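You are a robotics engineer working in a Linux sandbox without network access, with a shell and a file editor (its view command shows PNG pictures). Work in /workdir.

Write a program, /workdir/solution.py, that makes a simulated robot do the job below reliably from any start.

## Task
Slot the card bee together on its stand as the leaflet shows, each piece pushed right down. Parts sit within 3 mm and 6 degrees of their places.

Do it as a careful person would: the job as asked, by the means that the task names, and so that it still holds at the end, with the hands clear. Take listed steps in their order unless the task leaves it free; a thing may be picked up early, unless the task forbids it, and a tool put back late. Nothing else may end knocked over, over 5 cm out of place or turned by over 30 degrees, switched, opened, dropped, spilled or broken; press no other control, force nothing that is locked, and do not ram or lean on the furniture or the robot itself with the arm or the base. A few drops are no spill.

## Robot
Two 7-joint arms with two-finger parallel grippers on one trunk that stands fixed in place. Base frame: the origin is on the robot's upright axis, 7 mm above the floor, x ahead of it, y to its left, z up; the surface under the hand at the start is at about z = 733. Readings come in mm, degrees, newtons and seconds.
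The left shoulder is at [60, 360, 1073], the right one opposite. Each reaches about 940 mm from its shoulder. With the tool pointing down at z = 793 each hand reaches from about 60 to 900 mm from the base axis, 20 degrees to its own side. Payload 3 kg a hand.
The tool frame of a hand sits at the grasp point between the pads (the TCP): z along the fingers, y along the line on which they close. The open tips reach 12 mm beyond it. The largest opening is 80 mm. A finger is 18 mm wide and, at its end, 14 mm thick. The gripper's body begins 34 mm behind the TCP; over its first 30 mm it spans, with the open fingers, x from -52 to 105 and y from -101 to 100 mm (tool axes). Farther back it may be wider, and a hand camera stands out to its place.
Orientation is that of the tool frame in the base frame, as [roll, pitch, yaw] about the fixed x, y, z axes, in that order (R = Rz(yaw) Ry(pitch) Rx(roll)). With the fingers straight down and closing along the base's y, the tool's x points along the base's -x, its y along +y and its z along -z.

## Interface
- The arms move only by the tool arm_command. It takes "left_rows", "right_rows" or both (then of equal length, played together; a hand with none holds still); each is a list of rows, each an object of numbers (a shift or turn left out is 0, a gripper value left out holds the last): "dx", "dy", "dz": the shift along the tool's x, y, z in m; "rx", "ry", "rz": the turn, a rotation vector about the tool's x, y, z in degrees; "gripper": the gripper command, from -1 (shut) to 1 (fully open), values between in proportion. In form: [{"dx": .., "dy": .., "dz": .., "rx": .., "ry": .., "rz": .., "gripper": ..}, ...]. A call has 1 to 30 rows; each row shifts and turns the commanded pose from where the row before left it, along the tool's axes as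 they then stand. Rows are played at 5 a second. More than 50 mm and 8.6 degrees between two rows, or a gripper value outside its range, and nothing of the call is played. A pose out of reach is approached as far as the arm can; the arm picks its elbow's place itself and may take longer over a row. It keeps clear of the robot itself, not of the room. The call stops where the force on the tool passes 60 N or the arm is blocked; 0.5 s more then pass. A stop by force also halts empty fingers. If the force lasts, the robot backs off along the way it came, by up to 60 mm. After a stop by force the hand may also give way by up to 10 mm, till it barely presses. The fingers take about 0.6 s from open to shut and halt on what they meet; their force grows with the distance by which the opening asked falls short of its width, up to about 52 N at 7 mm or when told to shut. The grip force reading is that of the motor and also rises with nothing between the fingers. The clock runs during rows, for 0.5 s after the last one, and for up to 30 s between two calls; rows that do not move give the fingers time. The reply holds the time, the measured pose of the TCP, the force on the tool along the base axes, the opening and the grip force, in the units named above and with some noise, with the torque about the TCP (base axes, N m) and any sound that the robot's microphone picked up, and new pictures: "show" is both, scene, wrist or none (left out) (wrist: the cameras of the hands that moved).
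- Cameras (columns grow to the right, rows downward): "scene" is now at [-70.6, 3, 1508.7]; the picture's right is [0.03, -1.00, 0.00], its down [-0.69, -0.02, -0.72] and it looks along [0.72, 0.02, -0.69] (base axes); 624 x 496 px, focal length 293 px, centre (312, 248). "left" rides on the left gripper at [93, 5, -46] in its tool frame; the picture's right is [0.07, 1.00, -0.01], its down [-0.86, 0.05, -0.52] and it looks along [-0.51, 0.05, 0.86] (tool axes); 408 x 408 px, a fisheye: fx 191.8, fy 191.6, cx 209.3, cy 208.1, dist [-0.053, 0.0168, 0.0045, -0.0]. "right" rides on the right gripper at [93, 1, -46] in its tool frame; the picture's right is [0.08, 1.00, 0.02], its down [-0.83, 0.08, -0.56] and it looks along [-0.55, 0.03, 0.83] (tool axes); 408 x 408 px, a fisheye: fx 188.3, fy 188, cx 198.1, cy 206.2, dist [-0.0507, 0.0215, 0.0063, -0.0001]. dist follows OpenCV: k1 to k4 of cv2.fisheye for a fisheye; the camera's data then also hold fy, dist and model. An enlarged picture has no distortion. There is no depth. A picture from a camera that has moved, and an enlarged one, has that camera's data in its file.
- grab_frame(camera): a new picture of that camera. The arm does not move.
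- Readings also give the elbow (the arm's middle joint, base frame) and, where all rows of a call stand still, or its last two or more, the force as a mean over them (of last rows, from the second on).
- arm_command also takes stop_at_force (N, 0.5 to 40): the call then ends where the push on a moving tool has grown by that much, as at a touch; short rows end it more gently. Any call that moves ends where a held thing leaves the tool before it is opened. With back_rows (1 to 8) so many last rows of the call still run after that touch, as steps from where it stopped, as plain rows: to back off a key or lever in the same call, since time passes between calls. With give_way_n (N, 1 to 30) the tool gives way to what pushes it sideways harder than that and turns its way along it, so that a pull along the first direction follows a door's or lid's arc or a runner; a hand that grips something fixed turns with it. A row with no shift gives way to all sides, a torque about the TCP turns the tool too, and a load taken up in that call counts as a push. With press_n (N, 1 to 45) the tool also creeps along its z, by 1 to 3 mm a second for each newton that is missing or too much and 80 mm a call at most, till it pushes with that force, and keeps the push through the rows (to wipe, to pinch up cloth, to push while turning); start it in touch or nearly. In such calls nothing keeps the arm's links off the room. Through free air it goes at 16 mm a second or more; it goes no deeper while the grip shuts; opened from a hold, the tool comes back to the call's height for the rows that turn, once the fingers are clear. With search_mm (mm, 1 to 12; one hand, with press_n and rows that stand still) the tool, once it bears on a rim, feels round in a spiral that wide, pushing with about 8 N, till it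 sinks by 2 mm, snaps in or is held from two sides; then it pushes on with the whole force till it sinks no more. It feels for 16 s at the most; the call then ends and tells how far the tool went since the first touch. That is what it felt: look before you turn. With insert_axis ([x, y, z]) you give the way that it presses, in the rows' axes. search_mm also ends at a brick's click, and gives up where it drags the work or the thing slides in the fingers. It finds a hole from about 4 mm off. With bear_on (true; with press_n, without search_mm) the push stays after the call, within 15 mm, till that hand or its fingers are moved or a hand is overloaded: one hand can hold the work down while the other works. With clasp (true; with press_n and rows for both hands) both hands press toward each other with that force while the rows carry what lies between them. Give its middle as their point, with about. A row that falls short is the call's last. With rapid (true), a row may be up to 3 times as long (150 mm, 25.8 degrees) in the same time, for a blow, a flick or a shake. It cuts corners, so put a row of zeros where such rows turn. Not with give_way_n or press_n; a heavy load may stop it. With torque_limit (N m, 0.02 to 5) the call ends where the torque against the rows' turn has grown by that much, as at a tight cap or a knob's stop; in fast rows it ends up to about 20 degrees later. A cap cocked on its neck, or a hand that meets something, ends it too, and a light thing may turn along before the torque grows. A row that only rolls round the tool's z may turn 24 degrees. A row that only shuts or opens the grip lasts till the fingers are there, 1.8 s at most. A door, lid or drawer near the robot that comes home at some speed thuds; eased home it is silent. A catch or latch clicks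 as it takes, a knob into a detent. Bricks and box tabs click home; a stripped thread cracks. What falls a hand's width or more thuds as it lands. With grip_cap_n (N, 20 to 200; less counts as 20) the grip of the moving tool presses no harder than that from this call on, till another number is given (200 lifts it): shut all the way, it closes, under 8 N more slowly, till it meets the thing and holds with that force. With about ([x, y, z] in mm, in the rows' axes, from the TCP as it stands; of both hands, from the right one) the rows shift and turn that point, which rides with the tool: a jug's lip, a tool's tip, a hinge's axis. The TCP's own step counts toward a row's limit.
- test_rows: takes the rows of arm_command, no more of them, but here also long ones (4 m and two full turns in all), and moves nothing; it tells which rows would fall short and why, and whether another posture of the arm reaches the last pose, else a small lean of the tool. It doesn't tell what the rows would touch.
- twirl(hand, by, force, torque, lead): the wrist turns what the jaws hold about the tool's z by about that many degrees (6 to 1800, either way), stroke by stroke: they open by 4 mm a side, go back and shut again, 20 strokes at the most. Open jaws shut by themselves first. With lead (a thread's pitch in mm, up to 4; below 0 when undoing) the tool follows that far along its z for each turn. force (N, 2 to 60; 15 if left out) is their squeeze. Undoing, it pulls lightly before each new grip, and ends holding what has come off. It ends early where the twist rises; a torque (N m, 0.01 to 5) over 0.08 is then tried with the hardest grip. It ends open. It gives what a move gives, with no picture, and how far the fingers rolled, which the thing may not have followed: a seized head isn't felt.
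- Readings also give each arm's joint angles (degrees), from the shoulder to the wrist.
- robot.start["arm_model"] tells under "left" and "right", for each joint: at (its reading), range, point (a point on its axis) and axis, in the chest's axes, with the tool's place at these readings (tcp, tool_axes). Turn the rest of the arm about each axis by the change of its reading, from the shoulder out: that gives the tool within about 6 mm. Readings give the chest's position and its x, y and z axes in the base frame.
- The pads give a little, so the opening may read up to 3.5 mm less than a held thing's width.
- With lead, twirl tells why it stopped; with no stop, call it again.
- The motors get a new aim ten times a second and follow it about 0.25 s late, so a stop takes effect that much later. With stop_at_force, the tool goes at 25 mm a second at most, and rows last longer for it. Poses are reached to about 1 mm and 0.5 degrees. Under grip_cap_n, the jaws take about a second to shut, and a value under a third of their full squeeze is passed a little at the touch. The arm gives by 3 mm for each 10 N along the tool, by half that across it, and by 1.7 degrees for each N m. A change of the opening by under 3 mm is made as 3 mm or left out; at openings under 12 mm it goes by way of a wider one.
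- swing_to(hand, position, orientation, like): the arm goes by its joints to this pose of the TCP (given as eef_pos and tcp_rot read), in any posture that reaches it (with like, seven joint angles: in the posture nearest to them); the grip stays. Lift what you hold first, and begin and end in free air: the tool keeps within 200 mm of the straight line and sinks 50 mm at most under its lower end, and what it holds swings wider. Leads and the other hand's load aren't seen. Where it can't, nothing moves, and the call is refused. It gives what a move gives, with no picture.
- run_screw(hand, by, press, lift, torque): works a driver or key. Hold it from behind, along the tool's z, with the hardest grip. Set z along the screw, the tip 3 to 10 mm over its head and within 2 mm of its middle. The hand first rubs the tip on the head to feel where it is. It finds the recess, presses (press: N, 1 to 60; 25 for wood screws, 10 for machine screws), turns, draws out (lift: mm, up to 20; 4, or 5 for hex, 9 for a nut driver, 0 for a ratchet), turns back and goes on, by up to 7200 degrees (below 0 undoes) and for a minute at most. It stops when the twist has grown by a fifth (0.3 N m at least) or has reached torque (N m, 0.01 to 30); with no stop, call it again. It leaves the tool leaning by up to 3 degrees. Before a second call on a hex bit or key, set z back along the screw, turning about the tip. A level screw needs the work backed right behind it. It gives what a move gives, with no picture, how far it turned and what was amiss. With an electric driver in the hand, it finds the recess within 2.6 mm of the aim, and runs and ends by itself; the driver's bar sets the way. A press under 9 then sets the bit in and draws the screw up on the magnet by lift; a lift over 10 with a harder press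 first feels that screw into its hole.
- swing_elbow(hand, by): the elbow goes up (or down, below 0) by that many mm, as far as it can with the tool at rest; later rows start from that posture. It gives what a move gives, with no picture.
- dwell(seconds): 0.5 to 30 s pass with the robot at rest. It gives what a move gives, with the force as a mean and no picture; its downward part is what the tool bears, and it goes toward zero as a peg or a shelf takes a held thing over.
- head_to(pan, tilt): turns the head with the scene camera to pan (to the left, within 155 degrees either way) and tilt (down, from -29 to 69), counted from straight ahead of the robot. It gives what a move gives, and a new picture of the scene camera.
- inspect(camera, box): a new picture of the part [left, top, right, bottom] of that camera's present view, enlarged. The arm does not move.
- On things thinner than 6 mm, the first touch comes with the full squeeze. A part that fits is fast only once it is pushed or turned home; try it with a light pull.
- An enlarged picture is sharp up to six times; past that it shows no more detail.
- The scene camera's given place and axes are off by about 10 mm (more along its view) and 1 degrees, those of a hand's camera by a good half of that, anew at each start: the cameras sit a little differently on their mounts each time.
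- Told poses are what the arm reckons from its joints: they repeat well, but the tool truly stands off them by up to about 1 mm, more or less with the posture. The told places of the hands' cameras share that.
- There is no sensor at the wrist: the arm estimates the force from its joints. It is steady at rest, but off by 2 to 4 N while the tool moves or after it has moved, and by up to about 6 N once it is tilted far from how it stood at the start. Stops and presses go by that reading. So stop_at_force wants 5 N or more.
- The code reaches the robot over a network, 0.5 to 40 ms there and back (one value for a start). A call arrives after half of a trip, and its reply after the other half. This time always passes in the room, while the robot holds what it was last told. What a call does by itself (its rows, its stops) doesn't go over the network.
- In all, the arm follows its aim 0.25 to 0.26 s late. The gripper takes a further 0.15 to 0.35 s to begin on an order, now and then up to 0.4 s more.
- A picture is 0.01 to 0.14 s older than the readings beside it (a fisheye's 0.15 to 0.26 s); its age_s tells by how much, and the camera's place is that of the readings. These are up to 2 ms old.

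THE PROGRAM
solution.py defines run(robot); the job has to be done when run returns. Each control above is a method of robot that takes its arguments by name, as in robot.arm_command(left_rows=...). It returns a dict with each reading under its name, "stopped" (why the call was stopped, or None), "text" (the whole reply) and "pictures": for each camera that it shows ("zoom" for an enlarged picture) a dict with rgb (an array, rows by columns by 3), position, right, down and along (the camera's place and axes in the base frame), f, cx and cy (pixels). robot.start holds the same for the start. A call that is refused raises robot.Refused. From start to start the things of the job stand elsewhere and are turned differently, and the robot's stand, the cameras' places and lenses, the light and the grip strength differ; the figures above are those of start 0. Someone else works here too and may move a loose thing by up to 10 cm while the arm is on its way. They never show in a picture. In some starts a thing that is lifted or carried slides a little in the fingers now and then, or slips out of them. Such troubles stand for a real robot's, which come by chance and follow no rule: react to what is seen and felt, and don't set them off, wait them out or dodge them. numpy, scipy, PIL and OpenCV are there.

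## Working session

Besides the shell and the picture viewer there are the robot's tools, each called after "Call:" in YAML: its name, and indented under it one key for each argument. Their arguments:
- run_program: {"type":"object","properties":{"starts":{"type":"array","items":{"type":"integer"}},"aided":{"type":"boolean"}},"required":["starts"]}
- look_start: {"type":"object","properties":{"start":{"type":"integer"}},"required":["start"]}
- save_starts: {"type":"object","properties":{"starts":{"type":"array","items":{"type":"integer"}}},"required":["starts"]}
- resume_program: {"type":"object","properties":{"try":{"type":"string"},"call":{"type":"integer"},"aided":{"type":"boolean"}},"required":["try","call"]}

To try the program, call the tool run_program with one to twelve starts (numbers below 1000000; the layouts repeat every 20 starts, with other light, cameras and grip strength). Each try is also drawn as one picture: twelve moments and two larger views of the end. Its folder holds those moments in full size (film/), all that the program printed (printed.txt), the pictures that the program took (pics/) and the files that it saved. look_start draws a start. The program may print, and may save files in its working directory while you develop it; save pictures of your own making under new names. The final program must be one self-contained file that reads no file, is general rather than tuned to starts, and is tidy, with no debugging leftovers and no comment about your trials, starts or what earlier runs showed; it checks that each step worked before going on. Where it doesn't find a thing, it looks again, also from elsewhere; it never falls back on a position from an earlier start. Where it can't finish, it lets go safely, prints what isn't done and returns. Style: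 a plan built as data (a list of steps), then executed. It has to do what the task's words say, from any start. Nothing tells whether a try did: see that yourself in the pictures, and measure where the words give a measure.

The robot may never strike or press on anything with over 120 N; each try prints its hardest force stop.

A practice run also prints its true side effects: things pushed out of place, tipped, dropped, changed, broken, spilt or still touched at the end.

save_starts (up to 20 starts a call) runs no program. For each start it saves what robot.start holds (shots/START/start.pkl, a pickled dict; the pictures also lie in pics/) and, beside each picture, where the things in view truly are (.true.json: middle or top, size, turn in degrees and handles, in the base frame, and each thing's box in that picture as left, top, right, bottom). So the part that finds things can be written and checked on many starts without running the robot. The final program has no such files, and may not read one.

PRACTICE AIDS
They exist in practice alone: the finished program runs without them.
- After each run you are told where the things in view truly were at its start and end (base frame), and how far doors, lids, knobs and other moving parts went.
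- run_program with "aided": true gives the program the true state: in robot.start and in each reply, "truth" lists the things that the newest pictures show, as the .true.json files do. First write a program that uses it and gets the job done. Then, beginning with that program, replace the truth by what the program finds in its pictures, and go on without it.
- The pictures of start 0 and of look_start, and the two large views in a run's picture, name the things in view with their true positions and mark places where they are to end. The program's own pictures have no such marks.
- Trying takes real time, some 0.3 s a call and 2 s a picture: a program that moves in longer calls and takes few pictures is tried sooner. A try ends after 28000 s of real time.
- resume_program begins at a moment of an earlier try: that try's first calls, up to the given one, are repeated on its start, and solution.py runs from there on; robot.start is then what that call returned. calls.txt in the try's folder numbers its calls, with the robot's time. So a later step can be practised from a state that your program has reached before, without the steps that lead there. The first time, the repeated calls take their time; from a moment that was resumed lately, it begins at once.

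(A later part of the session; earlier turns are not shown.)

```bash
cd /workdir && python3 -c "
import json,pickle
import cv2, numpy, scipy, PIL
print(cv2.__version__, numpy.__version__, scipy.__version__, PIL.__version__)
for s in range(20):
    T={}
    for c in ('scene','left','right'):
        for t in json.load(open(f'shots/{s}/pics/000_{c}.true.json'))['things']:
            T[(t['name'],tuple(t.get('centre',[])))]=t
    d=pickle.load(open(f'shots/{s}/start.pkl','rb'))
    print('==',s,d['left_eef_pos'],d['right_eef_pos'],d['head pan, tilt'])
    for k,t in T.items(): print('   ',t['name'],t.get('centre'),t.get('size'),t.get('yaw'),t.get('tilt'),t.get('foot_top_z'), {a:b for a,b in t.items() if a not in ('name','centre','size','yaw','tilt','foot_top_z','box')})
"
python3 - <<'E'
from PIL import Image
W=Image.new('RGB',(4*450,5*300))
for s in range(20):
    im=Image.open(f'/workdir/shots/{s}/pics/000_scene.png').crop((162,120,462,320)).resize((450,300),Image.LANCZOS)
    W.paste(im,((s%4)*450,(s//4)*300))
W.save('/workdir/pics/all.png')
E
python3 -c "import matplotlib" ; python3 -c "import numba"; python3 -c "import torch"; which gcc
```

```text
4.12.0 2.3.5 1.16.1 12.3.0
== 0 [526.5, 226.0, 1004.2] [537.3, -183.7, 986.3] [1.8, 43.5]
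    bee stand [772.0, -199.0, 748.0] [132.0, 85.0, 30.0] -87.0 0 [733.0, 763.0] {}
    card bee body [773.0, 155.0, 782.0] [190.0, 3.0, 83.0] -80.0 0 [741.0, 823.0] {}
    small black card disc [597.0, 191.0, 764.0] [3.0, 51.0, 47.0] 106.0 0 [741.0, 788.0] {}
    yellow card disc [620.0, 110.0, 770.0] [3.0, 64.0, 59.0] 106.0 0 [741.0, 800.0] {}
    large black card disc [608.0, 150.0, 774.0] [3.0, 72.0, 66.0] 106.0 0 [741.0, 807.0] {}
    yellow card disc [643.0, 28.0, 770.0] [3.0, 64.0, 59.0] 106.0 0 [741.0, 800.0] {}
    small black card disc [638.0, 57.0, 764.0] [3.0, 51.0, 47.0] 113.0 0 [741.0, 788.0] {}
    card wing [690.0, 198.0, 779.0] [54.0, 3.0, 75.0] -74.0 0 [740.0, 818.0] {}
    card wing [711.0, 121.0, 779.0] [54.0, 3.0, 75.0] -74.0 0 [740.0, 818.0] {}
    card feeler piece [717.0, 16.0, 770.0] [3.0, 49.0, 58.0] -79.0 0 [741.0, 799.0] {}
    bee parts rack [679.0, 112.0, 744.0] [264.0, 221.0, 23.0] -74.0 0 [733.0, 756.0] {}
== 1 [585.9, 276.9, 996.0] [585.6, -146.9, 1028.3] [1.8, 42.4]
    bee stand [718.0, -176.0, 765.0] [137.0, 88.0, 31.0] -139.0 0 [749.0, 781.0] {}
    card bee body [787.0, 164.0, 800.0] [198.0, 3.0, 86.0] -77.0 0 [757.0, 843.0] {}
    small black card disc [617.0, 219.0, 782.0] [3.0, 53.0, 49.0] 103.0 0 [757.0, 806.0] {}
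    yellow card disc [639.0, 143.0, 788.0] [3.0, 66.0, 62.0] 108.0 0 [757.0, 819.0] {}
    large black card disc [627.0, 176.0, 792.0] [3.0, 74.0, 69.0] 103.0 0 [757.0, 826.0] {}
    yellow card disc [657.0, 47.0, 788.0] [3.0, 66.0, 62.0] 103.0 0 [757.0, 819.0] {}
    small black card disc [647.0, 90.0, 782.0] [3.0, 53.0, 49.0] 103.0 0 [757.0, 806.0] {}
    card wing [714.0, 221.0, 797.0] [57.0, 3.0, 78.0] -77.0 0 [757.0, 837.0] {}
    card wing [733.0, 140.0, 797.0] [57.0, 3.0, 78.0] -77.0 0 [757.0, 837.0] {}
    card feeler piece [735.0, 22.0, 787.0] [3.0, 51.0, 61.0] -75.0 0 [757.0, 818.0] {}
    bee parts rack [699.0, 133.0, 761.0] [274.0, 230.0, 23.0] -77.0 0 [749.0, 773.0] {}
    bee leaflet [956.0, -136.0, 882.0] [420.0, 193.0, 265.0] -95.0 0 [749.0, 1015.0] {}
== 2 [484.1, 226.3, 1040.3] [608.8, -252.0, 1062.4] [2.6, 42.1]
    bee stand [724.0, -183.0, 755.0] [135.0, 87.0, 31.0] -76.0 0 [739.0, 770.0] {}
    card bee body [858.0, 87.0, 789.0] [194.0, 3.0, 85.0] -105.0 0 [747.0, 832.0] {}
    small black card disc [734.0, 221.0, 771.0] [3.0, 52.0, 48.0] 72.0 0 [747.0, 795.0] {}
    yellow card disc [707.0, 139.0, 777.0] [3.0, 65.0, 61.0] 72.0 0 [747.0, 808.0] {}
    large black card disc [721.0, 180.0, 781.0] [3.0, 73.0, 68.0] 72.0 0 [747.0, 815.0] {}
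    yellow card disc [688.0, 65.0, 777.0] [3.0, 65.0, 61.0] 66.0 0 [747.0, 808.0] {}
    small black card disc [692.0, 110.0, 771.0] [3.0, 52.0, 48.0] 62.0 0 [747.0, 795.0] {}
    card wing [817.0, 174.0, 786.0] [56.0, 3.0, 77.0] -108.0 0 [747.0, 826.0] {}
    card wing [792.0, 96.0, 786.0] [56.0, 3.0, 77.0] -108.0 0 [747.0, 826.0] {}
    card feeler piece [744.0, 2.0, 777.0] [3.0, 50.0, 60.0] 69.0 0 [747.0, 807.0] {}
    bee parts rack [759.0, 107.0, 751.0] [270.0, 226.0, 23.0] -108.0 0 [739.0, 762.0] {}
    crimper frame [921.0, -251.0, 1420.0] [165.0, 114.0, 122.0] -95.0 0 [1359.0, 1481.0] {}
== 3 [543.0, 404.1, 1021.1] [611.5, -145.9, 1043.6] [10.6, 48.3]
    bee stand [666.0, -46.0, 747.0] [135.0, 87.0, 31.0] -93.0 0 [731.0, 762.0] {}
    card bee body [720.0, 213.0, 782.0] [195.0, 3.0, 85.0] -92.0 0 [739.0, 824.0] {}
    small black card disc [572.0, 315.0, 763.0] [3.0, 52.0, 48.0] 99.0 0 [739.0, 787.0] {}
    yellow card disc [582.0, 218.0, 770.0] [3.0, 65.0, 61.0] 92.0 0 [739.0, 800.0] {}
    large black card disc [579.0, 250.0, 773.0] [3.0, 73.0, 68.0] 84.0 0 [739.0, 807.0] {}
    yellow card disc [585.0, 141.0, 770.0] [3.0, 65.0, 61.0] 87.0 0 [739.0, 800.0] {}
    small black card disc [587.0, 165.0, 763.0] [3.0, 52.0, 48.0] 98.0 0 [739.0, 787.0] {}
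    card wing [673.0, 289.0, 779.0] [56.0, 3.0, 77.0] -88.0 0 [739.0, 818.0] {}
    card wing [676.0, 207.0, 779.0] [56.0, 3.0, 77.0] -88.0 0 [739.0, 818.0] {}
    card feeler piece [655.0, 92.0, 769.0] [3.0, 50.0, 60.0] 92.0 0 [739.0, 799.0] {}
    bee parts rack [642.0, 206.0, 743.0] [270.0, 226.0, 23.0] -88.0 0 [731.0, 755.0] {}
    bee leaflet [921.0, -13.0, 864.0] [420.0, 193.0, 265.0] -80.0 0 [731.0, 997.0] {}
    crimper frame [875.0, -137.0, 1415.0] [171.0, 118.0, 126.0] -87.0 0 [1351.0, 1478.0] {}
    top plate [841.0, -329.0, 1377.0] [118.0, 58.0, 9.0] -87.0 0 [1373.0, 1382.0] {}
== 4 [480.6, 66.2, 1046.1] [405.6, -365.8, 992.4] [-12.9, 43.3]
    bee stand [653.0, -367.0, 753.0] [142.0, 91.0, 32.0] -61.0 0 [737.0, 769.0] {}
    card bee body [825.0, -108.0, 789.0] [205.0, 3.0, 89.0] -105.0 0 [745.0, 834.0] {}
    small black card disc [663.0, 2.0, 770.0] [3.0, 54.0, 51.0] 84.0 0 [745.0, 796.0] {}
    yellow card disc [654.0, -88.0, 777.0] [3.0, 69.0, 64.0] 84.0 0 [745.0, 809.0] {}
    large black card disc [656.0, -34.0, 781.0] [3.0, 77.0, 71.0] 83.0 0 [745.0, 816.0] {}
    yellow card disc [645.0, -179.0, 777.0] [3.0, 69.0, 64.0] 84.0 0 [745.0, 809.0] {}
    small black card disc [649.0, -134.0, 770.0] [3.0, 54.0, 51.0] -95.0 0 [745.0, 796.0] {}
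    card wing [758.0, -27.0, 786.0] [58.0, 3.0, 81.0] -96.0 0 [745.0, 828.0] {}
    card wing [750.0, -113.0, 786.0] [58.0, 3.0, 81.0] -96.0 0 [745.0, 828.0] {}
    card feeler piece [709.0, -244.0, 776.0] [3.0, 53.0, 63.0] 65.0 0 [745.0, 808.0] {}
    bee parts rack [715.0, -110.0, 749.0] [284.0, 238.0, 24.0] -96.0 0 [737.0, 761.0] {}
== 5 [421.8, 326.3, 1007.2] [674.6, -142.0, 1054.5] [0.8, 48.9]
    bee stand [646.0, -96.0, 747.0] [130.0, 84.0, 30.0] -96.0 0 [732.0, 762.0] {}
    card bee body [696.0, 231.0, 780.0] [188.0, 3.0, 82.0] -76.0 0 [739.0, 821.0] {}
    small black card disc [542.0, 269.0, 762.0] [3.0, 50.0, 47.0] 89.0 0 [739.0, 786.0] {}
    yellow card disc [554.0, 200.0, 769.0] [3.0, 63.0, 59.0] 104.0 0 [739.0, 798.0] {}
    large black card disc [544.0, 241.0, 772.0] [3.0, 71.0, 66.0] 104.0 0 [739.0, 805.0] {}
    yellow card disc [582.0, 108.0, 769.0] [3.0, 63.0, 59.0] 99.0 0 [739.0, 798.0] {}
    small black card disc [570.0, 148.0, 762.0] [3.0, 50.0, 47.0] 98.0 0 [739.0, 786.0] {}
    card wing [626.0, 285.0, 777.0] [54.0, 3.0, 74.0] -76.0 0 [739.0, 815.0] {}
    card wing [644.0, 208.0, 777.0] [54.0, 3.0, 74.0] -76.0 0 [739.0, 815.0] {}
    card feeler piece [654.0, 107.0, 768.0] [3.0, 48.0, 58.0] 108.0 0 [739.0, 797.0] {}
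    bee parts rack [613.0, 200.0, 743.0] [260.0, 218.0, 22.0] -76.0 0 [732.0, 754.0] {}
    crimper frame [835.0, -132.0, 1412.0] [163.0, 112.0, 120.0] -86.0 0 [1352.0, 1472.0] {}
    bee leaflet [907.0, 16.0, 864.0] [420.0, 193.0, 265.0] -87.0 0 [732.0, 997.0] {}
    top plate [809.0, -328.0, 1376.0] [112.0, 55.0, 8.0] -86.0 0 [1372.0, 1380.0] {}
    upper roller [878.0, -318.0, 1384.0] [30.0, 30.0, 102.0] -59.0 90 [1370.0, 1399.0] {}
    crimper parts board [888.0, -389.0, 1372.0] [275.0, 224.0, 40.0] -86.0 0 [1352.0, 1392.0] {}
== 6 [568.0, 270.9, 1021.6] [518.5, -125.2, 986.8] [6.0, 31.9]
    bee stand [757.0, -151.0, 753.0] [141.0, 90.0, 32.0] -99.0 0 [737.0, 769.0] {}
    card bee body [847.0, 178.0, 789.0] [203.0, 3.0, 88.0] -79.0 0 [745.0, 833.0] {}
    small black card disc [661.0, 232.0, 770.0] [3.0, 54.0, 50.0] 105.0 0 [745.0, 795.0] {}
    yellow card disc [684.0, 144.0, 776.0] [3.0, 68.0, 63.0] 105.0 0 [745.0, 808.0] {}
    large black card disc [664.0, 198.0, 780.0] [3.0, 76.0, 71.0] 109.0 0 [745.0, 816.0] {}
    yellow card disc [707.0, 57.0, 776.0] [3.0, 68.0, 63.0] 105.0 0 [745.0, 808.0] {}
    small black card disc [695.0, 100.0, 770.0] [3.0, 54.0, 50.0] 105.0 0 [745.0, 795.0] {}
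    card wing [760.0, 237.0, 786.0] [58.0, 3.0, 80.0] -75.0 0 [744.0, 827.0] {}
    card wing [782.0, 154.0, 786.0] [58.0, 3.0, 80.0] -75.0 0 [744.0, 827.0] {}
    card feeler piece [787.0, 33.0, 776.0] [3.0, 52.0, 62.0] -75.0 0 [745.0, 807.0] {}
    bee parts rack [748.0, 145.0, 749.0] [281.0, 236.0, 24.0] -75.0 0 [737.0, 761.0] {}
== 7 [580.9, 199.1, 974.6] [464.1, -252.3, 1075.2] [-12.6, 47.1]
    bee stand [651.0, -302.0, 751.0] [150.0, 96.0, 34.0] -99.0 0 [733.0, 768.0] {}
    card bee body [758.0, 7.0, 789.0] [217.0, 3.0, 94.0] -94.0 0 [742.0, 836.0] {}
    small black card disc [598.0, 120.0, 769.0] [3.0, 58.0, 54.0] 86.0 0 [742.0, 796.0] {}
    yellow card disc [591.0, 23.0, 776.0] [3.0, 73.0, 68.0] 86.0 0 [742.0, 810.0] {}
    large black card disc [594.0, 72.0, 780.0] [3.0, 81.0, 76.0] 86.0 0 [742.0, 818.0] {}
    yellow card disc [584.0, -73.0, 776.0] [3.0, 73.0, 68.0] 86.0 0 [742.0, 810.0] {}
    small black card disc [585.0, -34.0, 769.0] [3.0, 58.0, 54.0] 83.0 0 [742.0, 796.0] {}
    card wing [700.0, 91.0, 786.0] [62.0, 3.0, 86.0] -94.0 0 [742.0, 830.0] {}
    card wing [693.0, 0.0, 786.0] [62.0, 3.0, 86.0] -94.0 0 [742.0, 830.0] {}
    card feeler piece [659.0, -114.0, 775.0] [3.0, 56.0, 66.0] 90.0 0 [742.0, 809.0] {}
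    bee parts rack [656.0, 3.0, 746.0] [300.0, 252.0, 26.0] -94.0 0 [733.0, 759.0] {}
== 8 [407.0, 50.0, 1053.5] [452.0, -349.1, 1020.3] [-14.5, 45.5]
    bee stand [627.0, -340.0, 749.0] [130.0, 84.0, 30.0] -56.0 0 [734.0, 764.0] {}
    card bee body [716.0, -77.0, 783.0] [188.0, 3.0, 82.0] -103.0 0 [742.0, 824.0] {}
    small black card disc [594.0, 42.0, 765.0] [3.0, 50.0, 47.0] 77.0 0 [742.0, 788.0] {}
    yellow card disc [572.0, -29.0, 771.0] [3.0, 63.0, 59.0] 74.0 0 [742.0, 801.0] {}
    large black card disc [592.0, 7.0, 775.0] [3.0, 71.0, 66.0] 77.0 0 [742.0, 807.0] {}
    yellow card disc [557.0, -110.0, 771.0] [3.0, 63.0, 59.0] 86.0 0 [742.0, 801.0] {}
    small black card disc [565.0, -80.0, 765.0] [3.0, 50.0, 47.0] 77.0 0 [742.0, 788.0] {}
    card wing [677.0, 3.0, 780.0] [54.0, 3.0, 74.0] -103.0 0 [742.0, 818.0] {}
    card wing [659.0, -74.0, 780.0] [54.0, 3.0, 74.0] -103.0 0 [742.0, 818.0] {}
    card feeler piece [611.0, -175.0, 771.0] [3.0, 48.0, 58.0] 77.0 0 [742.0, 800.0] {}
    bee parts rack [628.0, -66.0, 746.0] [260.0, 219.0, 22.0] -103.0 0 [734.0, 757.0] {}
== 9 [572.6, 311.1, 1018.4] [624.2, -309.5, 1024.3] [-5.9, 44.8]
    bee stand [597.0, -219.0, 763.0] [136.0, 88.0, 31.0] -88.0 0 [747.0, 778.0] {}
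    card bee body [749.0, 76.0, 798.0] [197.0, 3.0, 86.0] -99.0 0 [755.0, 840.0] {}
    small black card disc [608.0, 200.0, 779.0] [3.0, 52.0, 49.0] -101.0 0 [755.0, 804.0] {}
    yellow card disc [598.0, 102.0, 786.0] [3.0, 66.0, 61.0] 81.0 0 [755.0, 816.0] {}
    large black card disc [598.0, 133.0, 789.0] [3.0, 74.0, 69.0] 71.0 0 [755.0, 824.0] {}
    yellow card disc [585.0, 16.0, 786.0] [3.0, 66.0, 61.0] 81.0 0 [755.0, 816.0] {}
    small black card disc [598.0, 46.0, 779.0] [3.0, 52.0, 49.0] 94.0 0 [755.0, 804.0] {}
    card wing [702.0, 156.0, 795.0] [56.0, 3.0, 78.0] -99.0 0 [755.0, 835.0] {}
    card wing [689.0, 74.0, 795.0] [56.0, 3.0, 78.0] -99.0 0 [755.0, 835.0] {}
    card feeler piece [648.0, -36.0, 785.0] [3.0, 51.0, 60.0] -99.0 0 [755.0, 815.0] {}
    bee parts rack [656.0, 79.0, 759.0] [273.0, 229.0, 23.0] -99.0 0 [747.0, 770.0] {}
    bee leaflet [897.0, -155.0, 880.0] [420.0, 193.0, 265.0] -102.0 0 [747.0, 1012.0] {}
    crimper frame [836.0, -283.0, 1431.0] [172.0, 118.0, 127.0] -96.0 0 [1367.0, 1494.0] {}
    top plate [773.0, -468.0, 1393.0] [118.0, 58.0, 9.0] -96.0 0 [1389.0, 1397.0] {}
== 10 [533.6, 301.4, 994.6] [495.9, -138.2, 1018.4] [-0.5, 43.0]
    bee stand [709.0, -172.0, 746.0] [131.0, 84.0, 30.0] -87.0 0 [731.0, 761.0] {}
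    card bee body [801.0, 133.0, 780.0] [189.0, 3.0, 82.0] -94.0 0 [739.0, 821.0] {}
    small black card disc [658.0, 204.0, 762.0] [3.0, 50.0, 47.0] 96.0 0 [739.0, 786.0] {}
    yellow card disc [665.0, 127.0, 769.0] [3.0, 63.0, 59.0] -83.0 0 [739.0, 798.0] {}
    large black card disc [668.0, 171.0, 772.0] [3.0, 71.0, 66.0] 95.0 0 [739.0, 805.0] {}
    yellow card disc [676.0, 44.0, 769.0] [3.0, 63.0, 59.0] 96.0 0 [739.0, 798.0] {}
    small black card disc [665.0, 91.0, 762.0] [3.0, 50.0, 47.0] 114.0 0 [739.0, 786.0] {}
    card wing [750.0, 196.0, 777.0] [54.0, 3.0, 75.0] -84.0 0 [739.0, 816.0] {}
    card wing [759.0, 117.0, 777.0] [54.0, 3.0, 75.0] -84.0 0 [739.0, 816.0] {}
    card feeler piece [753.0, -4.0, 768.0] [3.0, 49.0, 58.0] -84.0 0 [739.0, 797.0] {}
    bee parts rack [726.0, 113.0, 743.0] [262.0, 220.0, 22.0] -84.0 0 [731.0, 754.0] {}
== 11 [562.3, 309.7, 988.1] [519.8, -259.9, 1015.2] [0.8, 53.0]
    bee stand [672.0, -214.0, 756.0] [136.0, 87.0, 31.0] -95.0 0 [740.0, 771.0] {}
    card bee body [736.0, 70.0, 790.0] [196.0, 3.0, 85.0] -99.0 0 [748.0, 833.0] {}
    small black card disc [597.0, 170.0, 772.0] [3.0, 52.0, 49.0] 93.0 0 [748.0, 796.0] {}
    yellow card disc [586.0, 97.0, 778.0] [3.0, 66.0, 61.0] 81.0 0 [748.0, 809.0] {}
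    large black card disc [593.0, 140.0, 782.0] [3.0, 74.0, 68.0] 81.0 0 [748.0, 816.0] {}
    yellow card disc [584.0, 19.0, 778.0] [3.0, 66.0, 61.0] 83.0 0 [748.0, 809.0] {}
    small black card disc [578.0, 65.0, 772.0] [3.0, 52.0, 49.0] 78.0 0 [748.0, 796.0] {}
    card wing [690.0, 150.0, 787.0] [56.0, 3.0, 78.0] -99.0 0 [748.0, 827.0] {}
    card wing [677.0, 68.0, 787.0] [56.0, 3.0, 78.0] -99.0 0 [748.0, 827.0] {}
    card feeler piece [637.0, -50.0, 778.0] [3.0, 50.0, 60.0] 72.0 0 [748.0, 808.0] {}
    bee parts rack [644.0, 73.0, 752.0] [272.0, 228.0, 23.0] -99.0 0 [740.0, 763.0] {}
    bee leaflet [912.0, -143.0, 873.0] [420.0, 193.0, 265.0] -94.0 0 [740.0, 1005.0] {}
== 12 [531.8, 190.2, 1089.4] [475.5, -226.1, 1020.0] [-10.0, 45.0]
    bee stand [690.0, -243.0, 758.0] [148.0, 95.0, 34.0] -112.0 0 [741.0, 775.0] {}
    card bee body [796.0, 28.0, 796.0] [214.0, 3.0, 93.0] -99.0 0 [749.0, 842.0] {}
    small black card disc [648.0, 141.0, 776.0] [3.0, 57.0, 53.0] 77.0 0 [749.0, 802.0] {}
    yellow card disc [629.0, 50.0, 783.0] [3.0, 72.0, 67.0] 80.0 0 [749.0, 816.0] {}
    large black card disc [647.0, 114.0, 786.0] [3.0, 81.0, 75.0] 77.0 0 [749.0, 824.0] {}
    yellow card disc [618.0, -46.0, 783.0] [3.0, 72.0, 67.0] 84.0 0 [749.0, 816.0] {}
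    small black card disc [625.0, 11.0, 776.0] [3.0, 57.0, 53.0] -99.0 0 [749.0, 802.0] {}
    card wing [745.0, 115.0, 792.0] [61.0, 3.0, 85.0] -99.0 0 [749.0, 836.0] {}
    card wing [731.0, 26.0, 792.0] [61.0, 3.0, 85.0] -99.0 0 [749.0, 836.0] {}
    card feeler piece [681.0, -81.0, 782.0] [3.0, 55.0, 66.0] 89.0 0 [749.0, 815.0] {}
    bee parts rack [694.0, 32.0, 753.0] [297.0, 249.0, 25.0] -99.0 0 [741.0, 766.0] {}
== 13 [572.5, 291.1, 1078.4] [665.4, -184.0, 1000.8] [-3.8, 48.4]
    bee stand [629.0, -161.0, 747.0] [131.0, 84.0, 30.0] -76.0 0 [732.0, 762.0] {}
    card bee body [686.0, 142.0, 781.0] [190.0, 3.0, 83.0] -78.0 0 [740.0, 822.0] {}
    small black card disc [528.0, 176.0, 763.0] [3.0, 50.0, 47.0] 110.0 0 [740.0, 787.0] {}
    yellow card disc [549.0, 105.0, 769.0] [3.0, 64.0, 59.0] 119.0 0 [740.0, 799.0] {}
    large black card disc [542.0, 136.0, 773.0] [3.0, 71.0, 66.0] 110.0 0 [740.0, 806.0] {}
    yellow card disc [585.0, 4.0, 769.0] [3.0, 64.0, 59.0] 103.0 0 [740.0, 799.0] {}
    small black card disc [565.0, 66.0, 763.0] [3.0, 50.0, 47.0] 110.0 0 [740.0, 787.0] {}
    card wing [620.0, 189.0, 778.0] [54.0, 3.0, 75.0] -70.0 0 [739.0, 817.0] {}
    card wing [647.0, 114.0, 778.0] [54.0, 3.0, 75.0] -70.0 0 [739.0, 817.0] {}
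    card feeler piece [656.0, 13.0, 769.0] [3.0, 49.0, 58.0] 112.0 0 [740.0, 798.0] {}
    bee leaflet [896.0, -116.0, 865.0] [420.0, 193.0, 265.0] -93.0 0 [732.0, 997.0] {}
    bee parts rack [616.0, 103.0, 743.0] [263.0, 221.0, 23.0] -70.0 0 [732.0, 755.0] {}
    crimper frame [840.0, -218.0, 1413.0] [166.0, 114.0, 123.0] -88.0 0 [1352.0, 1475.0] {}
== 14 [641.0, 275.6, 1006.7] [590.5, -245.5, 986.5] [-19.0, 37.9]
    bee stand [738.0, -195.0, 761.0] [134.0, 86.0, 31.0] -53.0 0 [746.0, 777.0] {}
    card bee body [796.0, 79.0, 796.0] [194.0, 3.0, 84.0] -90.0 0 [754.0, 838.0] {}
    small black card disc [646.0, 152.0, 778.0] [3.0, 52.0, 48.0] 96.0 0 [754.0, 802.0] {}
    yellow card disc [655.0, 66.0, 784.0] [3.0, 65.0, 61.0] 96.0 0 [754.0, 814.0] {}
    large black card disc [650.0, 109.0, 787.0] [3.0, 73.0, 68.0] 96.0 0 [754.0, 821.0] {}
    yellow card disc [663.0, -20.0, 784.0] [3.0, 65.0, 61.0] 96.0 0 [754.0, 814.0] {}
    small black card disc [649.0, 34.0, 778.0] [3.0, 52.0, 48.0] 89.0 0 [754.0, 802.0] {}
    card wing [741.0, 142.0, 793.0] [55.0, 3.0, 77.0] -84.0 0 [753.0, 832.0] {}
    card wing [749.0, 61.0, 793.0] [55.0, 3.0, 77.0] -84.0 0 [753.0, 832.0] {}
    card feeler piece [736.0, -64.0, 783.0] [3.0, 50.0, 60.0] 82.0 0 [754.0, 813.0] {}
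    bee parts rack [715.0, 58.0, 757.0] [269.0, 226.0, 23.0] -84.0 0 [746.0, 769.0] {}
    bee leaflet [1008.0, -192.0, 879.0] [420.0, 193.0, 265.0] -78.0 0 [746.0, 1011.0] {}
== 15 [545.7, 268.6, 1057.6] [462.9, -236.9, 1072.7] [-8.3, 36.1]
    bee stand [677.0, -206.0, 752.0] [138.0, 89.0, 32.0] -94.0 0 [736.0, 768.0] {}
    card bee body [778.0, 146.0, 787.0] [200.0, 3.0, 87.0] -73.0 0 [744.0, 831.0] {}
    small black card disc [594.0, 183.0, 769.0] [3.0, 53.0, 50.0] 108.0 0 [744.0, 794.0] {}
    yellow card disc [621.0, 111.0, 775.0] [3.0, 67.0, 62.0] 111.0 0 [744.0, 806.0] {}
    large black card disc [608.0, 140.0, 779.0] [3.0, 75.0, 70.0] 108.0 0 [744.0, 814.0] {}
    yellow card disc [650.0, 14.0, 775.0] [3.0, 67.0, 62.0] 108.0 0 [744.0, 806.0] {}
    small black card disc [636.0, 56.0, 769.0] [3.0, 53.0, 50.0] 108.0 0 [744.0, 794.0] {}
    card wing [691.0, 194.0, 784.0] [57.0, 3.0, 79.0] -72.0 0 [744.0, 825.0] {}
    card wing [718.0, 114.0, 784.0] [57.0, 3.0, 79.0] -72.0 0 [744.0, 825.0] {}
    card feeler piece [744.0, -1.0, 775.0] [3.0, 51.0, 61.0] 107.0 1 [744.0, 805.0] {}
    bee parts rack [685.0, 103.0, 748.0] [277.0, 232.0, 24.0] -72.0 0 [736.0, 760.0] {}
== 16 [598.3, 313.2, 986.0] [548.0, -113.4, 1054.1] [7.6, 44.9]
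    bee stand [676.0, -115.0, 746.0] [138.0, 89.0, 32.0] -70.0 0 [731.0, 762.0] {}
    card bee body [744.0, 213.0, 782.0] [199.0, 3.0, 87.0] -78.0 0 [739.0, 825.0] {}
    small black card disc [580.0, 285.0, 763.0] [3.0, 53.0, 49.0] 97.0 0 [739.0, 788.0] {}
    yellow card disc [591.0, 186.0, 770.0] [3.0, 67.0, 62.0] -78.0 0 [739.0, 801.0] {}
    large black card disc [575.0, 238.0, 773.0] [3.0, 75.0, 70.0] 97.0 0 [739.0, 808.0] {}
    yellow card disc [604.0, 89.0, 770.0] [3.0, 67.0, 62.0] 102.0 0 [739.0, 801.0] {}
    small black card disc [608.0, 132.0, 763.0] [3.0, 53.0, 49.0] 95.0 0 [739.0, 788.0] {}
    card wing [671.0, 273.0, 779.0] [57.0, 3.0, 79.0] -78.0 0 [738.0, 820.0] {}
    card wing [688.0, 191.0, 779.0] [57.0, 3.0, 79.0] -78.0 0 [738.0, 820.0] {}
    card feeler piece [681.0, 61.0, 769.0] [3.0, 51.0, 61.0] 110.0 0 [739.0, 800.0] {}
    bee parts rack [654.0, 184.0, 743.0] [276.0, 232.0, 24.0] -78.0 0 [731.0, 754.0] {}
== 17 [578.6, 304.8, 1025.9] [514.0, -184.4, 1023.6] [2.2, 43.4]
    bee stand [696.0, -200.0, 748.0] [145.0, 93.0, 33.0] -112.0 0 [732.0, 765.0] {}
    card bee body [870.0, 67.0, 785.0] [209.0, 3.0, 91.0] -100.0 0 [740.0, 831.0] {}
    small black card disc [728.0, 208.0, 766.0] [3.0, 56.0, 52.0] 68.0 0 [740.0, 792.0] {}
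    yellow card disc [701.0, 105.0, 773.0] [3.0, 70.0, 65.0] 76.0 0 [740.0, 805.0] {}
    large black card disc [712.0, 150.0, 776.0] [3.0, 79.0, 73.0] 76.0 0 [740.0, 813.0] {}
    yellow card disc [679.0, 14.0, 773.0] [3.0, 70.0, 65.0] 76.0 0 [740.0, 805.0] {}
    small black card disc [690.0, 59.0, 766.0] [3.0, 56.0, 52.0] 76.0 0 [740.0, 792.0] {}
    card wing [816.0, 151.0, 782.0] [60.0, 3.0, 83.0] -104.0 0 [740.0, 825.0] {}
    card wing [795.0, 65.0, 782.0] [60.0, 3.0, 83.0] -104.0 0 [740.0, 825.0] {}
    card feeler piece [740.0, -47.0, 772.0] [3.0, 54.0, 64.0] 76.0 0 [740.0, 804.0] {}
    bee parts rack [760.0, 74.0, 744.0] [290.0, 244.0, 25.0] -104.0 0 [732.0, 756.0] {}
== 18 [482.1, 316.2, 994.5] [559.4, -146.1, 1009.3] [3.8, 46.3]
    bee stand [645.0, -124.0, 755.0] [140.0, 90.0, 32.0] -62.0 0 [739.0, 771.0] {}
    card bee body [691.0, 213.0, 791.0] [201.0, 3.0, 88.0] -73.0 0 [747.0, 835.0] {}
    small black card disc [517.0, 242.0, 772.0] [3.0, 54.0, 50.0] 89.0 0 [747.0, 797.0] {}
    yellow card disc [540.0, 171.0, 779.0] [3.0, 68.0, 63.0] -73.0 0 [747.0, 810.0] {}
    large black card disc [527.0, 214.0, 783.0] [3.0, 76.0, 70.0] 107.0 0 [747.0, 818.0] {}
    yellow card disc [573.0, 76.0, 779.0] [3.0, 68.0, 63.0] 111.0 0 [747.0, 810.0] {}
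    small black card disc [553.0, 128.0, 772.0] [3.0, 54.0, 50.0] -73.0 0 [747.0, 797.0] {}
    card wing [612.0, 266.0, 788.0] [58.0, 3.0, 80.0] -73.0 0 [747.0, 829.0] {}
    card wing [637.0, 185.0, 788.0] [58.0, 3.0, 80.0] -73.0 0 [747.0, 829.0] {}
    card feeler piece [642.0, 75.0, 778.0] [3.0, 52.0, 62.0] 122.0 0 [747.0, 809.0] {}
    bee parts rack [603.0, 175.0, 751.0] [279.0, 234.0, 24.0] -73.0 0 [739.0, 763.0] {}
    bee leaflet [921.0, -11.0, 872.0] [420.0, 193.0, 265.0] -87.0 0 [739.0, 1005.0] {}
== 19 [621.3, 244.0, 1047.0] [550.0, -176.7, 1060.4] [2.8, 43.1]
    bee stand [722.0, -169.0, 755.0] [141.0, 91.0, 32.0] -117.0 0 [739.0, 771.0] {}
    card bee body [790.0, 119.0, 792.0] [204.0, 3.0, 89.0] -92.0 0 [747.0, 836.0] {}
    small black card disc [636.0, 220.0, 772.0] [3.0, 54.0, 51.0] 88.0 0 [747.0, 798.0] {}
    yellow card disc [632.0, 130.0, 779.0] [3.0, 68.0, 64.0] 88.0 0 [747.0, 811.0] {}
    large black card disc [636.0, 184.0, 783.0] [3.0, 77.0, 71.0] 85.0 0 [747.0, 818.0] {}
    yellow card disc [628.0, 39.0, 779.0] [3.0, 68.0, 64.0] 88.0 0 [747.0, 811.0] {}
    small black card disc [630.0, 84.0, 772.0] [3.0, 54.0, 51.0] 88.0 0 [747.0, 798.0] {}
    card wing [732.0, 196.0, 789.0] [58.0, 3.0, 81.0] -92.0 0 [747.0, 830.0] {}
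    card wing [729.0, 111.0, 789.0] [58.0, 3.0, 81.0] -92.0 0 [747.0, 830.0] {}
    card feeler piece [699.0, -7.0, 778.0] [3.0, 52.0, 63.0] 88.0 0 [747.0, 810.0] {}
    bee parts rack [694.0, 112.0, 751.0] [283.0, 237.0, 24.0] -92.0 0 [739.0, 763.0] {}Traceback (most recent call last):
  File "<string>", line 1, in <module>
    import matplotlib
ModuleNotFoundError: No module named 'matplotlib'
Traceback (most recent call last):
  File "<string>", line 1, in <module>
    import numba
ModuleNotFoundError: No module named 'numba'
Traceback (most recent call last):
  File "<string>", line 1, in <module>
    import torch
ModuleNotFoundError: No module named 'torch'
which: no gcc in (/usr/local/sbin:/usr/local/bin:/usr/sbin:/usr/bin:/sbin:/bin)
```

View /workdir/pics/all.png

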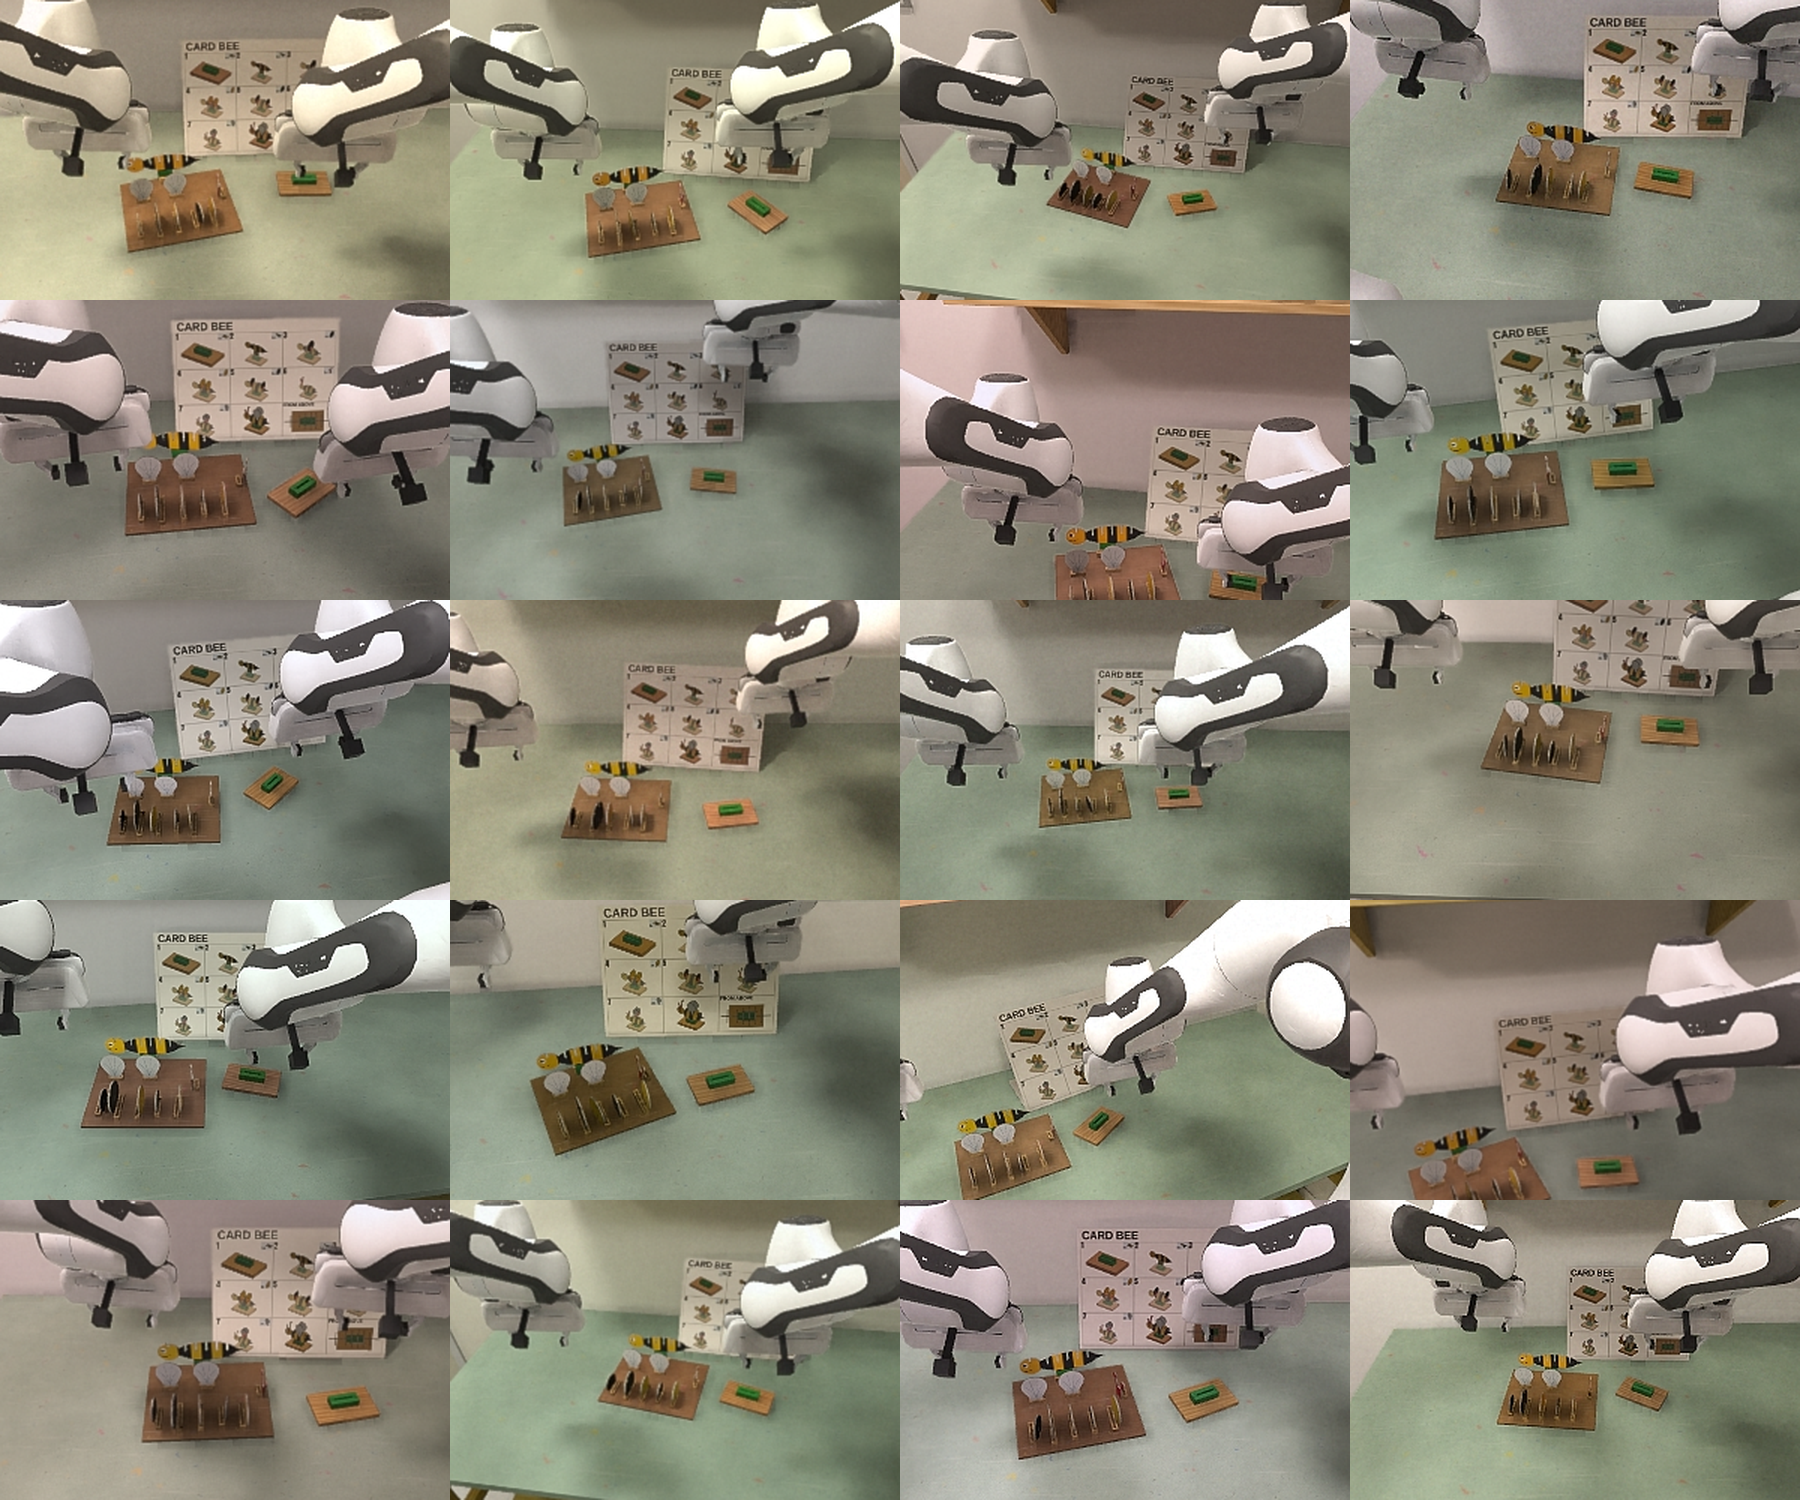

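```bash
mkdir -p /workdir/dev && cd /workdir && cat > dev/base.py <<'E'
import numpy as np, pickle, cv2
from scipy.spatial.transform import Rotation as Rot

def pose_of(r, h):
    return np.array(r[h+'_eef_pos'], float), Rot.from_euler('xyz', r[h+'_tcp_rot'], degrees=True).as_matrix()

def down(yaw, pitch=0):
    # tool x along yaw heading, z down; pitch leans about the tool y
    return Rot.from_euler('z', yaw, degrees=True).as_matrix() @ np.diag([1., -1, -1]) @ Rot.from_euler('y', pitch, degrees=True).as_matrix()

class Bot:
    def __init__(s, robot):
        s.r = robot; s.last = robot.start
        s.cmd = {h: pose_of(s.last, h) for h in ('left', 'right')}
    def rows(s, h, p, R, step=40, ang=8):
        p0, R0 = s.cmd[h]
        rv = Rot.from_matrix(R0.T @ R).as_rotvec(degrees=True)
        n = int(max(1, np.ceil(np.linalg.norm(p-p0)/step), np.ceil(np.linalg.norm(rv)/ang)))
        out = []
        Rc = R0
        for i in range(n):
            d = Rc.T @ (p-p0)/n/1000
            out.append(dict(dx=d[0], dy=d[1], dz=d[2], rx=rv[0]/n, ry=rv[1]/n, rz=rv[2]/n))
            Rc = Rc @ Rot.from_rotvec(rv/n, degrees=True).as_matrix()
        return [{k: float(v) for k, v in o.items()} for o in out]
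    def move(s, h, p, R=None, step=40, **kw):
        p = np.array(p, float)
        if R is None: R = s.cmd[h][1]
        rows = s.rows(h, p, R, step)
        for i in range(0, len(rows), 30):
            s.last = s.r.arm_command(**{h+'_rows': rows[i:i+30]}, **kw)
        s.cmd[h] = (p, R)
        q, Q = pose_of(s.last, h)
        print('move', h, p.round(1), 'err', (q-p).round(1), Rot.from_matrix(Q@R.T).as_rotvec(degrees=True).round(2), s.last['stopped'], s.last[h+'_ft_force'], s.last[h+'_joint angles'])
        return s.last
E
cat dev/base.py > solution.py; cat >> solution.py <<'E'

def proj(pic, P):
    d = np.array(P) - pic['position']
    return np.array([pic['cx'] + pic['f']*(d@pic['right'])/(d@pic['along']), pic['cy'] + pic['f']*(d@pic['down'])/(d@pic['along'])])

def run(robot):
    b = Bot(robot)
    T = {t['name']: t for t in robot.start['truth']} if isinstance(robot.start['truth'], list) else None
    print(robot.start['truth'])
    b.move('left', [400, 480, 1000])
    b.move('right', [400, -480, 1000])
    r = robot.grab_frame(camera='scene')
    print(r['text']); print(r.keys())
    pic = r['pictures']['scene']
    T.update({t['name']: t for t in r['truth']})
    for n, w in (('bee leaflet', 70), ('bee parts rack', 60), ('bee stand', 30), ('card bee body', 35)):
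        u, v = proj(pic, T[n]['centre'])
        r = robot.inspect(camera='scene', box=[int(u-w), int(v-w*.8), int(u+w), int(v+w*.8)])
        print(r['text'], {k: (v if k != 'rgb' else v.shape) for k, v in r['pictures']['zoom'].items()})
E
```

```text
(no output)
```

Call:
run_program:
  starts: [13]
  aided: true

```text
start 13: the program ran to its end; ended at 5 s after 7 calls; force stops 0; side effects: none; picture: runs/003_start13/film.png
truly, at the start (base frame, mm): bee stand middle [629.0, -161.0, 747.0], turned -76.0 degrees; card bee body middle [686.0, 142.0, 781.0], turned -78.0 degrees; small black card disc middle [528.0, 176.0, 763.0], turned 110.0 degrees; yellow card disc middle [549.0, 105.0, 769.0], turned 119.0 degrees; large black card disc middle [542.0, 136.0, 773.0], turned 110.0 degrees; yellow card disc middle [585.0, 4.0, 769.0], turned 103.0 degrees; small black card disc middle [565.0, 66.0, 763.0], turned 110.0 degrees; card wing middle [620.0, 189.0, 778.0], turned -70.0 degrees; card wing middle [647.0, 114.0, 778.0], turned -70.0 degrees; card feeler piece middle [656.0, 13.0, 769.0], turned 112.0 degrees; bee leaflet middle [896.0, -116.0, 865.0], turned -93.0 degrees; bee parts rack middle [616.0, 103.0, 743.0], turned -70.0 degrees; crimper frame middle [840.0, -218.0, 1413.0], turned -88.0 degrees
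truly, at the end (base frame, mm): bee stand middle [629.0, -161.0, 747.0], turned -76.0 degrees; card bee body middle [686.0, 142.0, 781.0], turned -78.0 degrees; small black card disc middle [528.0, 176.0, 763.0], turned 110.0 degrees; yellow card disc middle [549.0, 105.0, 769.0], turned 119.0 degrees; large black card disc middle [542.0, 136.0, 773.0], turned 110.0 degrees; yellow card disc middle [585.0, 4.0, 769.0], turned 103.0 degrees; small black card disc middle [565.0, 66.0, 763.0], turned 110.0 degrees; card wing middle [620.0, 189.0, 778.0], turned -70.0 degrees; card wing middle [647.0, 114.0, 778.0], turned -70.0 degrees; card feeler piece middle [656.0, 13.0, 769.0], turned 112.0 degrees
'yaw': 110.0, 'tilt': 0, 'foot_top_z': [740.0, 787.0]}, {'name': 'card wing', 'centre': [620.0, 189.0, 778.0], 'size': [54.0, 3.0, 75.0], 'yaw': -70.0, 'tilt': 0, 'foot_top_z': [739.0, 817.0]}, {'name': 'card wing', 'centre': [647.0, 114.0, 778.0], 'size': [54.0, 3.0, 75.0], 'yaw': -70.0, 'tilt': 0, 'foot_top_z': [739.0, 817.0]}, {'name': 'card feeler piece', 'centre': [656.0, 13.0, 769.0], 'size': [3.0, 49.0, 58.0], 'yaw': 112.0, 'tilt': 0, 'foot_top_z': [740.0, 798.0]}, {'name': 'bee leaflet', 'centre': [896.0, -116.0, 865.0], 'size': [420.0, 193.0, 265.0], 'yaw': -93.0, 'tilt': 0, 'foot_top_z': [732.0, 997.0]}, {'name': 'bee parts rack', 'centre': [616.0, 103.0, 743.0], 'size': [263.0, 221.0, 23.0], 'yaw': -70.0, 'tilt': 0, 'foot_top_z': [732.0, 755.0]}, {'name': 'crimper frame', 'centre': [840.0, -218.0, 1413.0], 'size': [166.0, 114.0, 123.0], 'yaw': -88.0, 'tilt': 0, 'foot_top_z': [1352.0, 1475.0]}]
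move left [ 400.  480. 1000.] err [0.6 0.5 0.1] [-0.1 -0.2 -0. ] None [0.2, -0.6, -0.2] [-7.2, -28.4, -12.8, 157.7, -7.7, 50.2, -13.7]
move right [ 400. -480. 1000.] err [-0.1  0.  -0.5] [ 0.2 -0.1  0. ] None [-0.7, -2.7, -0.5] [-7.4, -28.4, -12.6, 157.9, -7.5, 50.1, -13.7]
taken
dict_keys(['stopped', 'text', 'taken', 'truth', 'pictures'])
4.43 times; it has an f, cx and cy of its own {'position': array([ -75.8,   -5.8, 1501. ]), 'right': array([-0.0657, -0.9978,  0.    ]), 'down': array([-0.746 ,  0.0491, -0.6641]), 'along': array([ 0.6627, -0.0436, -0.7476]), 'f': 1392.0, 'cx': 258.9, 'cy': 633.3, 'age_s': 0.026, 'rgb': (496, 624, 3)}
5.17 times; it has an f, cx and cy of its own {'position': array([ -76.1,   -5.9, 1501. ]), 'right': array([-6.560e-02, -9.978e-01, -1.000e-04]), 'down': array([-0.7459,  0.0491, -0.6643]), 'along': array([ 0.6628, -0.0435, -0.7475]), 'f': 1624.0, 'cx': 560.0, 'cy': 263.5, 'age_s': 0.032, 'rgb': (496, 624, 3)}
10.33 times; it has an f, cx and cy of its own {'position': array([ -76.1,   -6. , 1501. ]), 'right': array([-6.560e-02, -9.978e-01, -1.000e-04]), 'down': array([-0.7459,  0.0491, -0.6643]), 'along': array([ 0.6628, -0.0435, -0.7475]), 'f': 3248.1, 'cx': -18.7, 'cy': 351.3, 'age_s': 0.029, 'rgb': (496, 624, 3)}
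8.86 times; it has an f, cx and cy of its own {'position': array([ -76. ,   -5.9, 1501. ]), 'right': array([-6.560e-02, -9.978e-01, -1.000e-04]), 'down': array([-0.7459,  0.0491, -0.6642]), 'along': array([ 0.6628, -0.0435, -0.7475]), 'f': 2784.0, 'cx': 843.4, 'cy': 478.3, 'age_s': 0.026, 'rgb': (496, 624, 3)}
```

```bash
cd /workdir && ls runs/003_start13 runs/003_start13/*/; cat runs/003_start13/calls.txt
```

```text
runs/003_start13:
calls.txt
film
film.png
pics
printed.txt
solution.py

runs/003_start13/film/:
00_0s.png
01_0s.png
02_0s.png
03_4s.png
04_4s.png
05_4s.png
06_4s.png
07_4s.png
08_4s.png
09_5s.png
10_5s.png
11_5s.png

runs/003_start13/pics/:
000_left.json
000_left.png
000_right.json
000_right.png
000_scene.json
000_scene.png
003_scene.json
003_scene.png
004_zoom.json
004_zoom.png
005_zoom.json
005_zoom.png
006_zoom.json
006_zoom.png
007_zoom.json
007_zoom.png
1 1.9 s arm_command
2 4.5 s arm_command
3 4.5 s grab_frame
4 4.5 s inspect
5 4.6 s inspect
6 4.6 s inspect
7 4.6 s inspect
```

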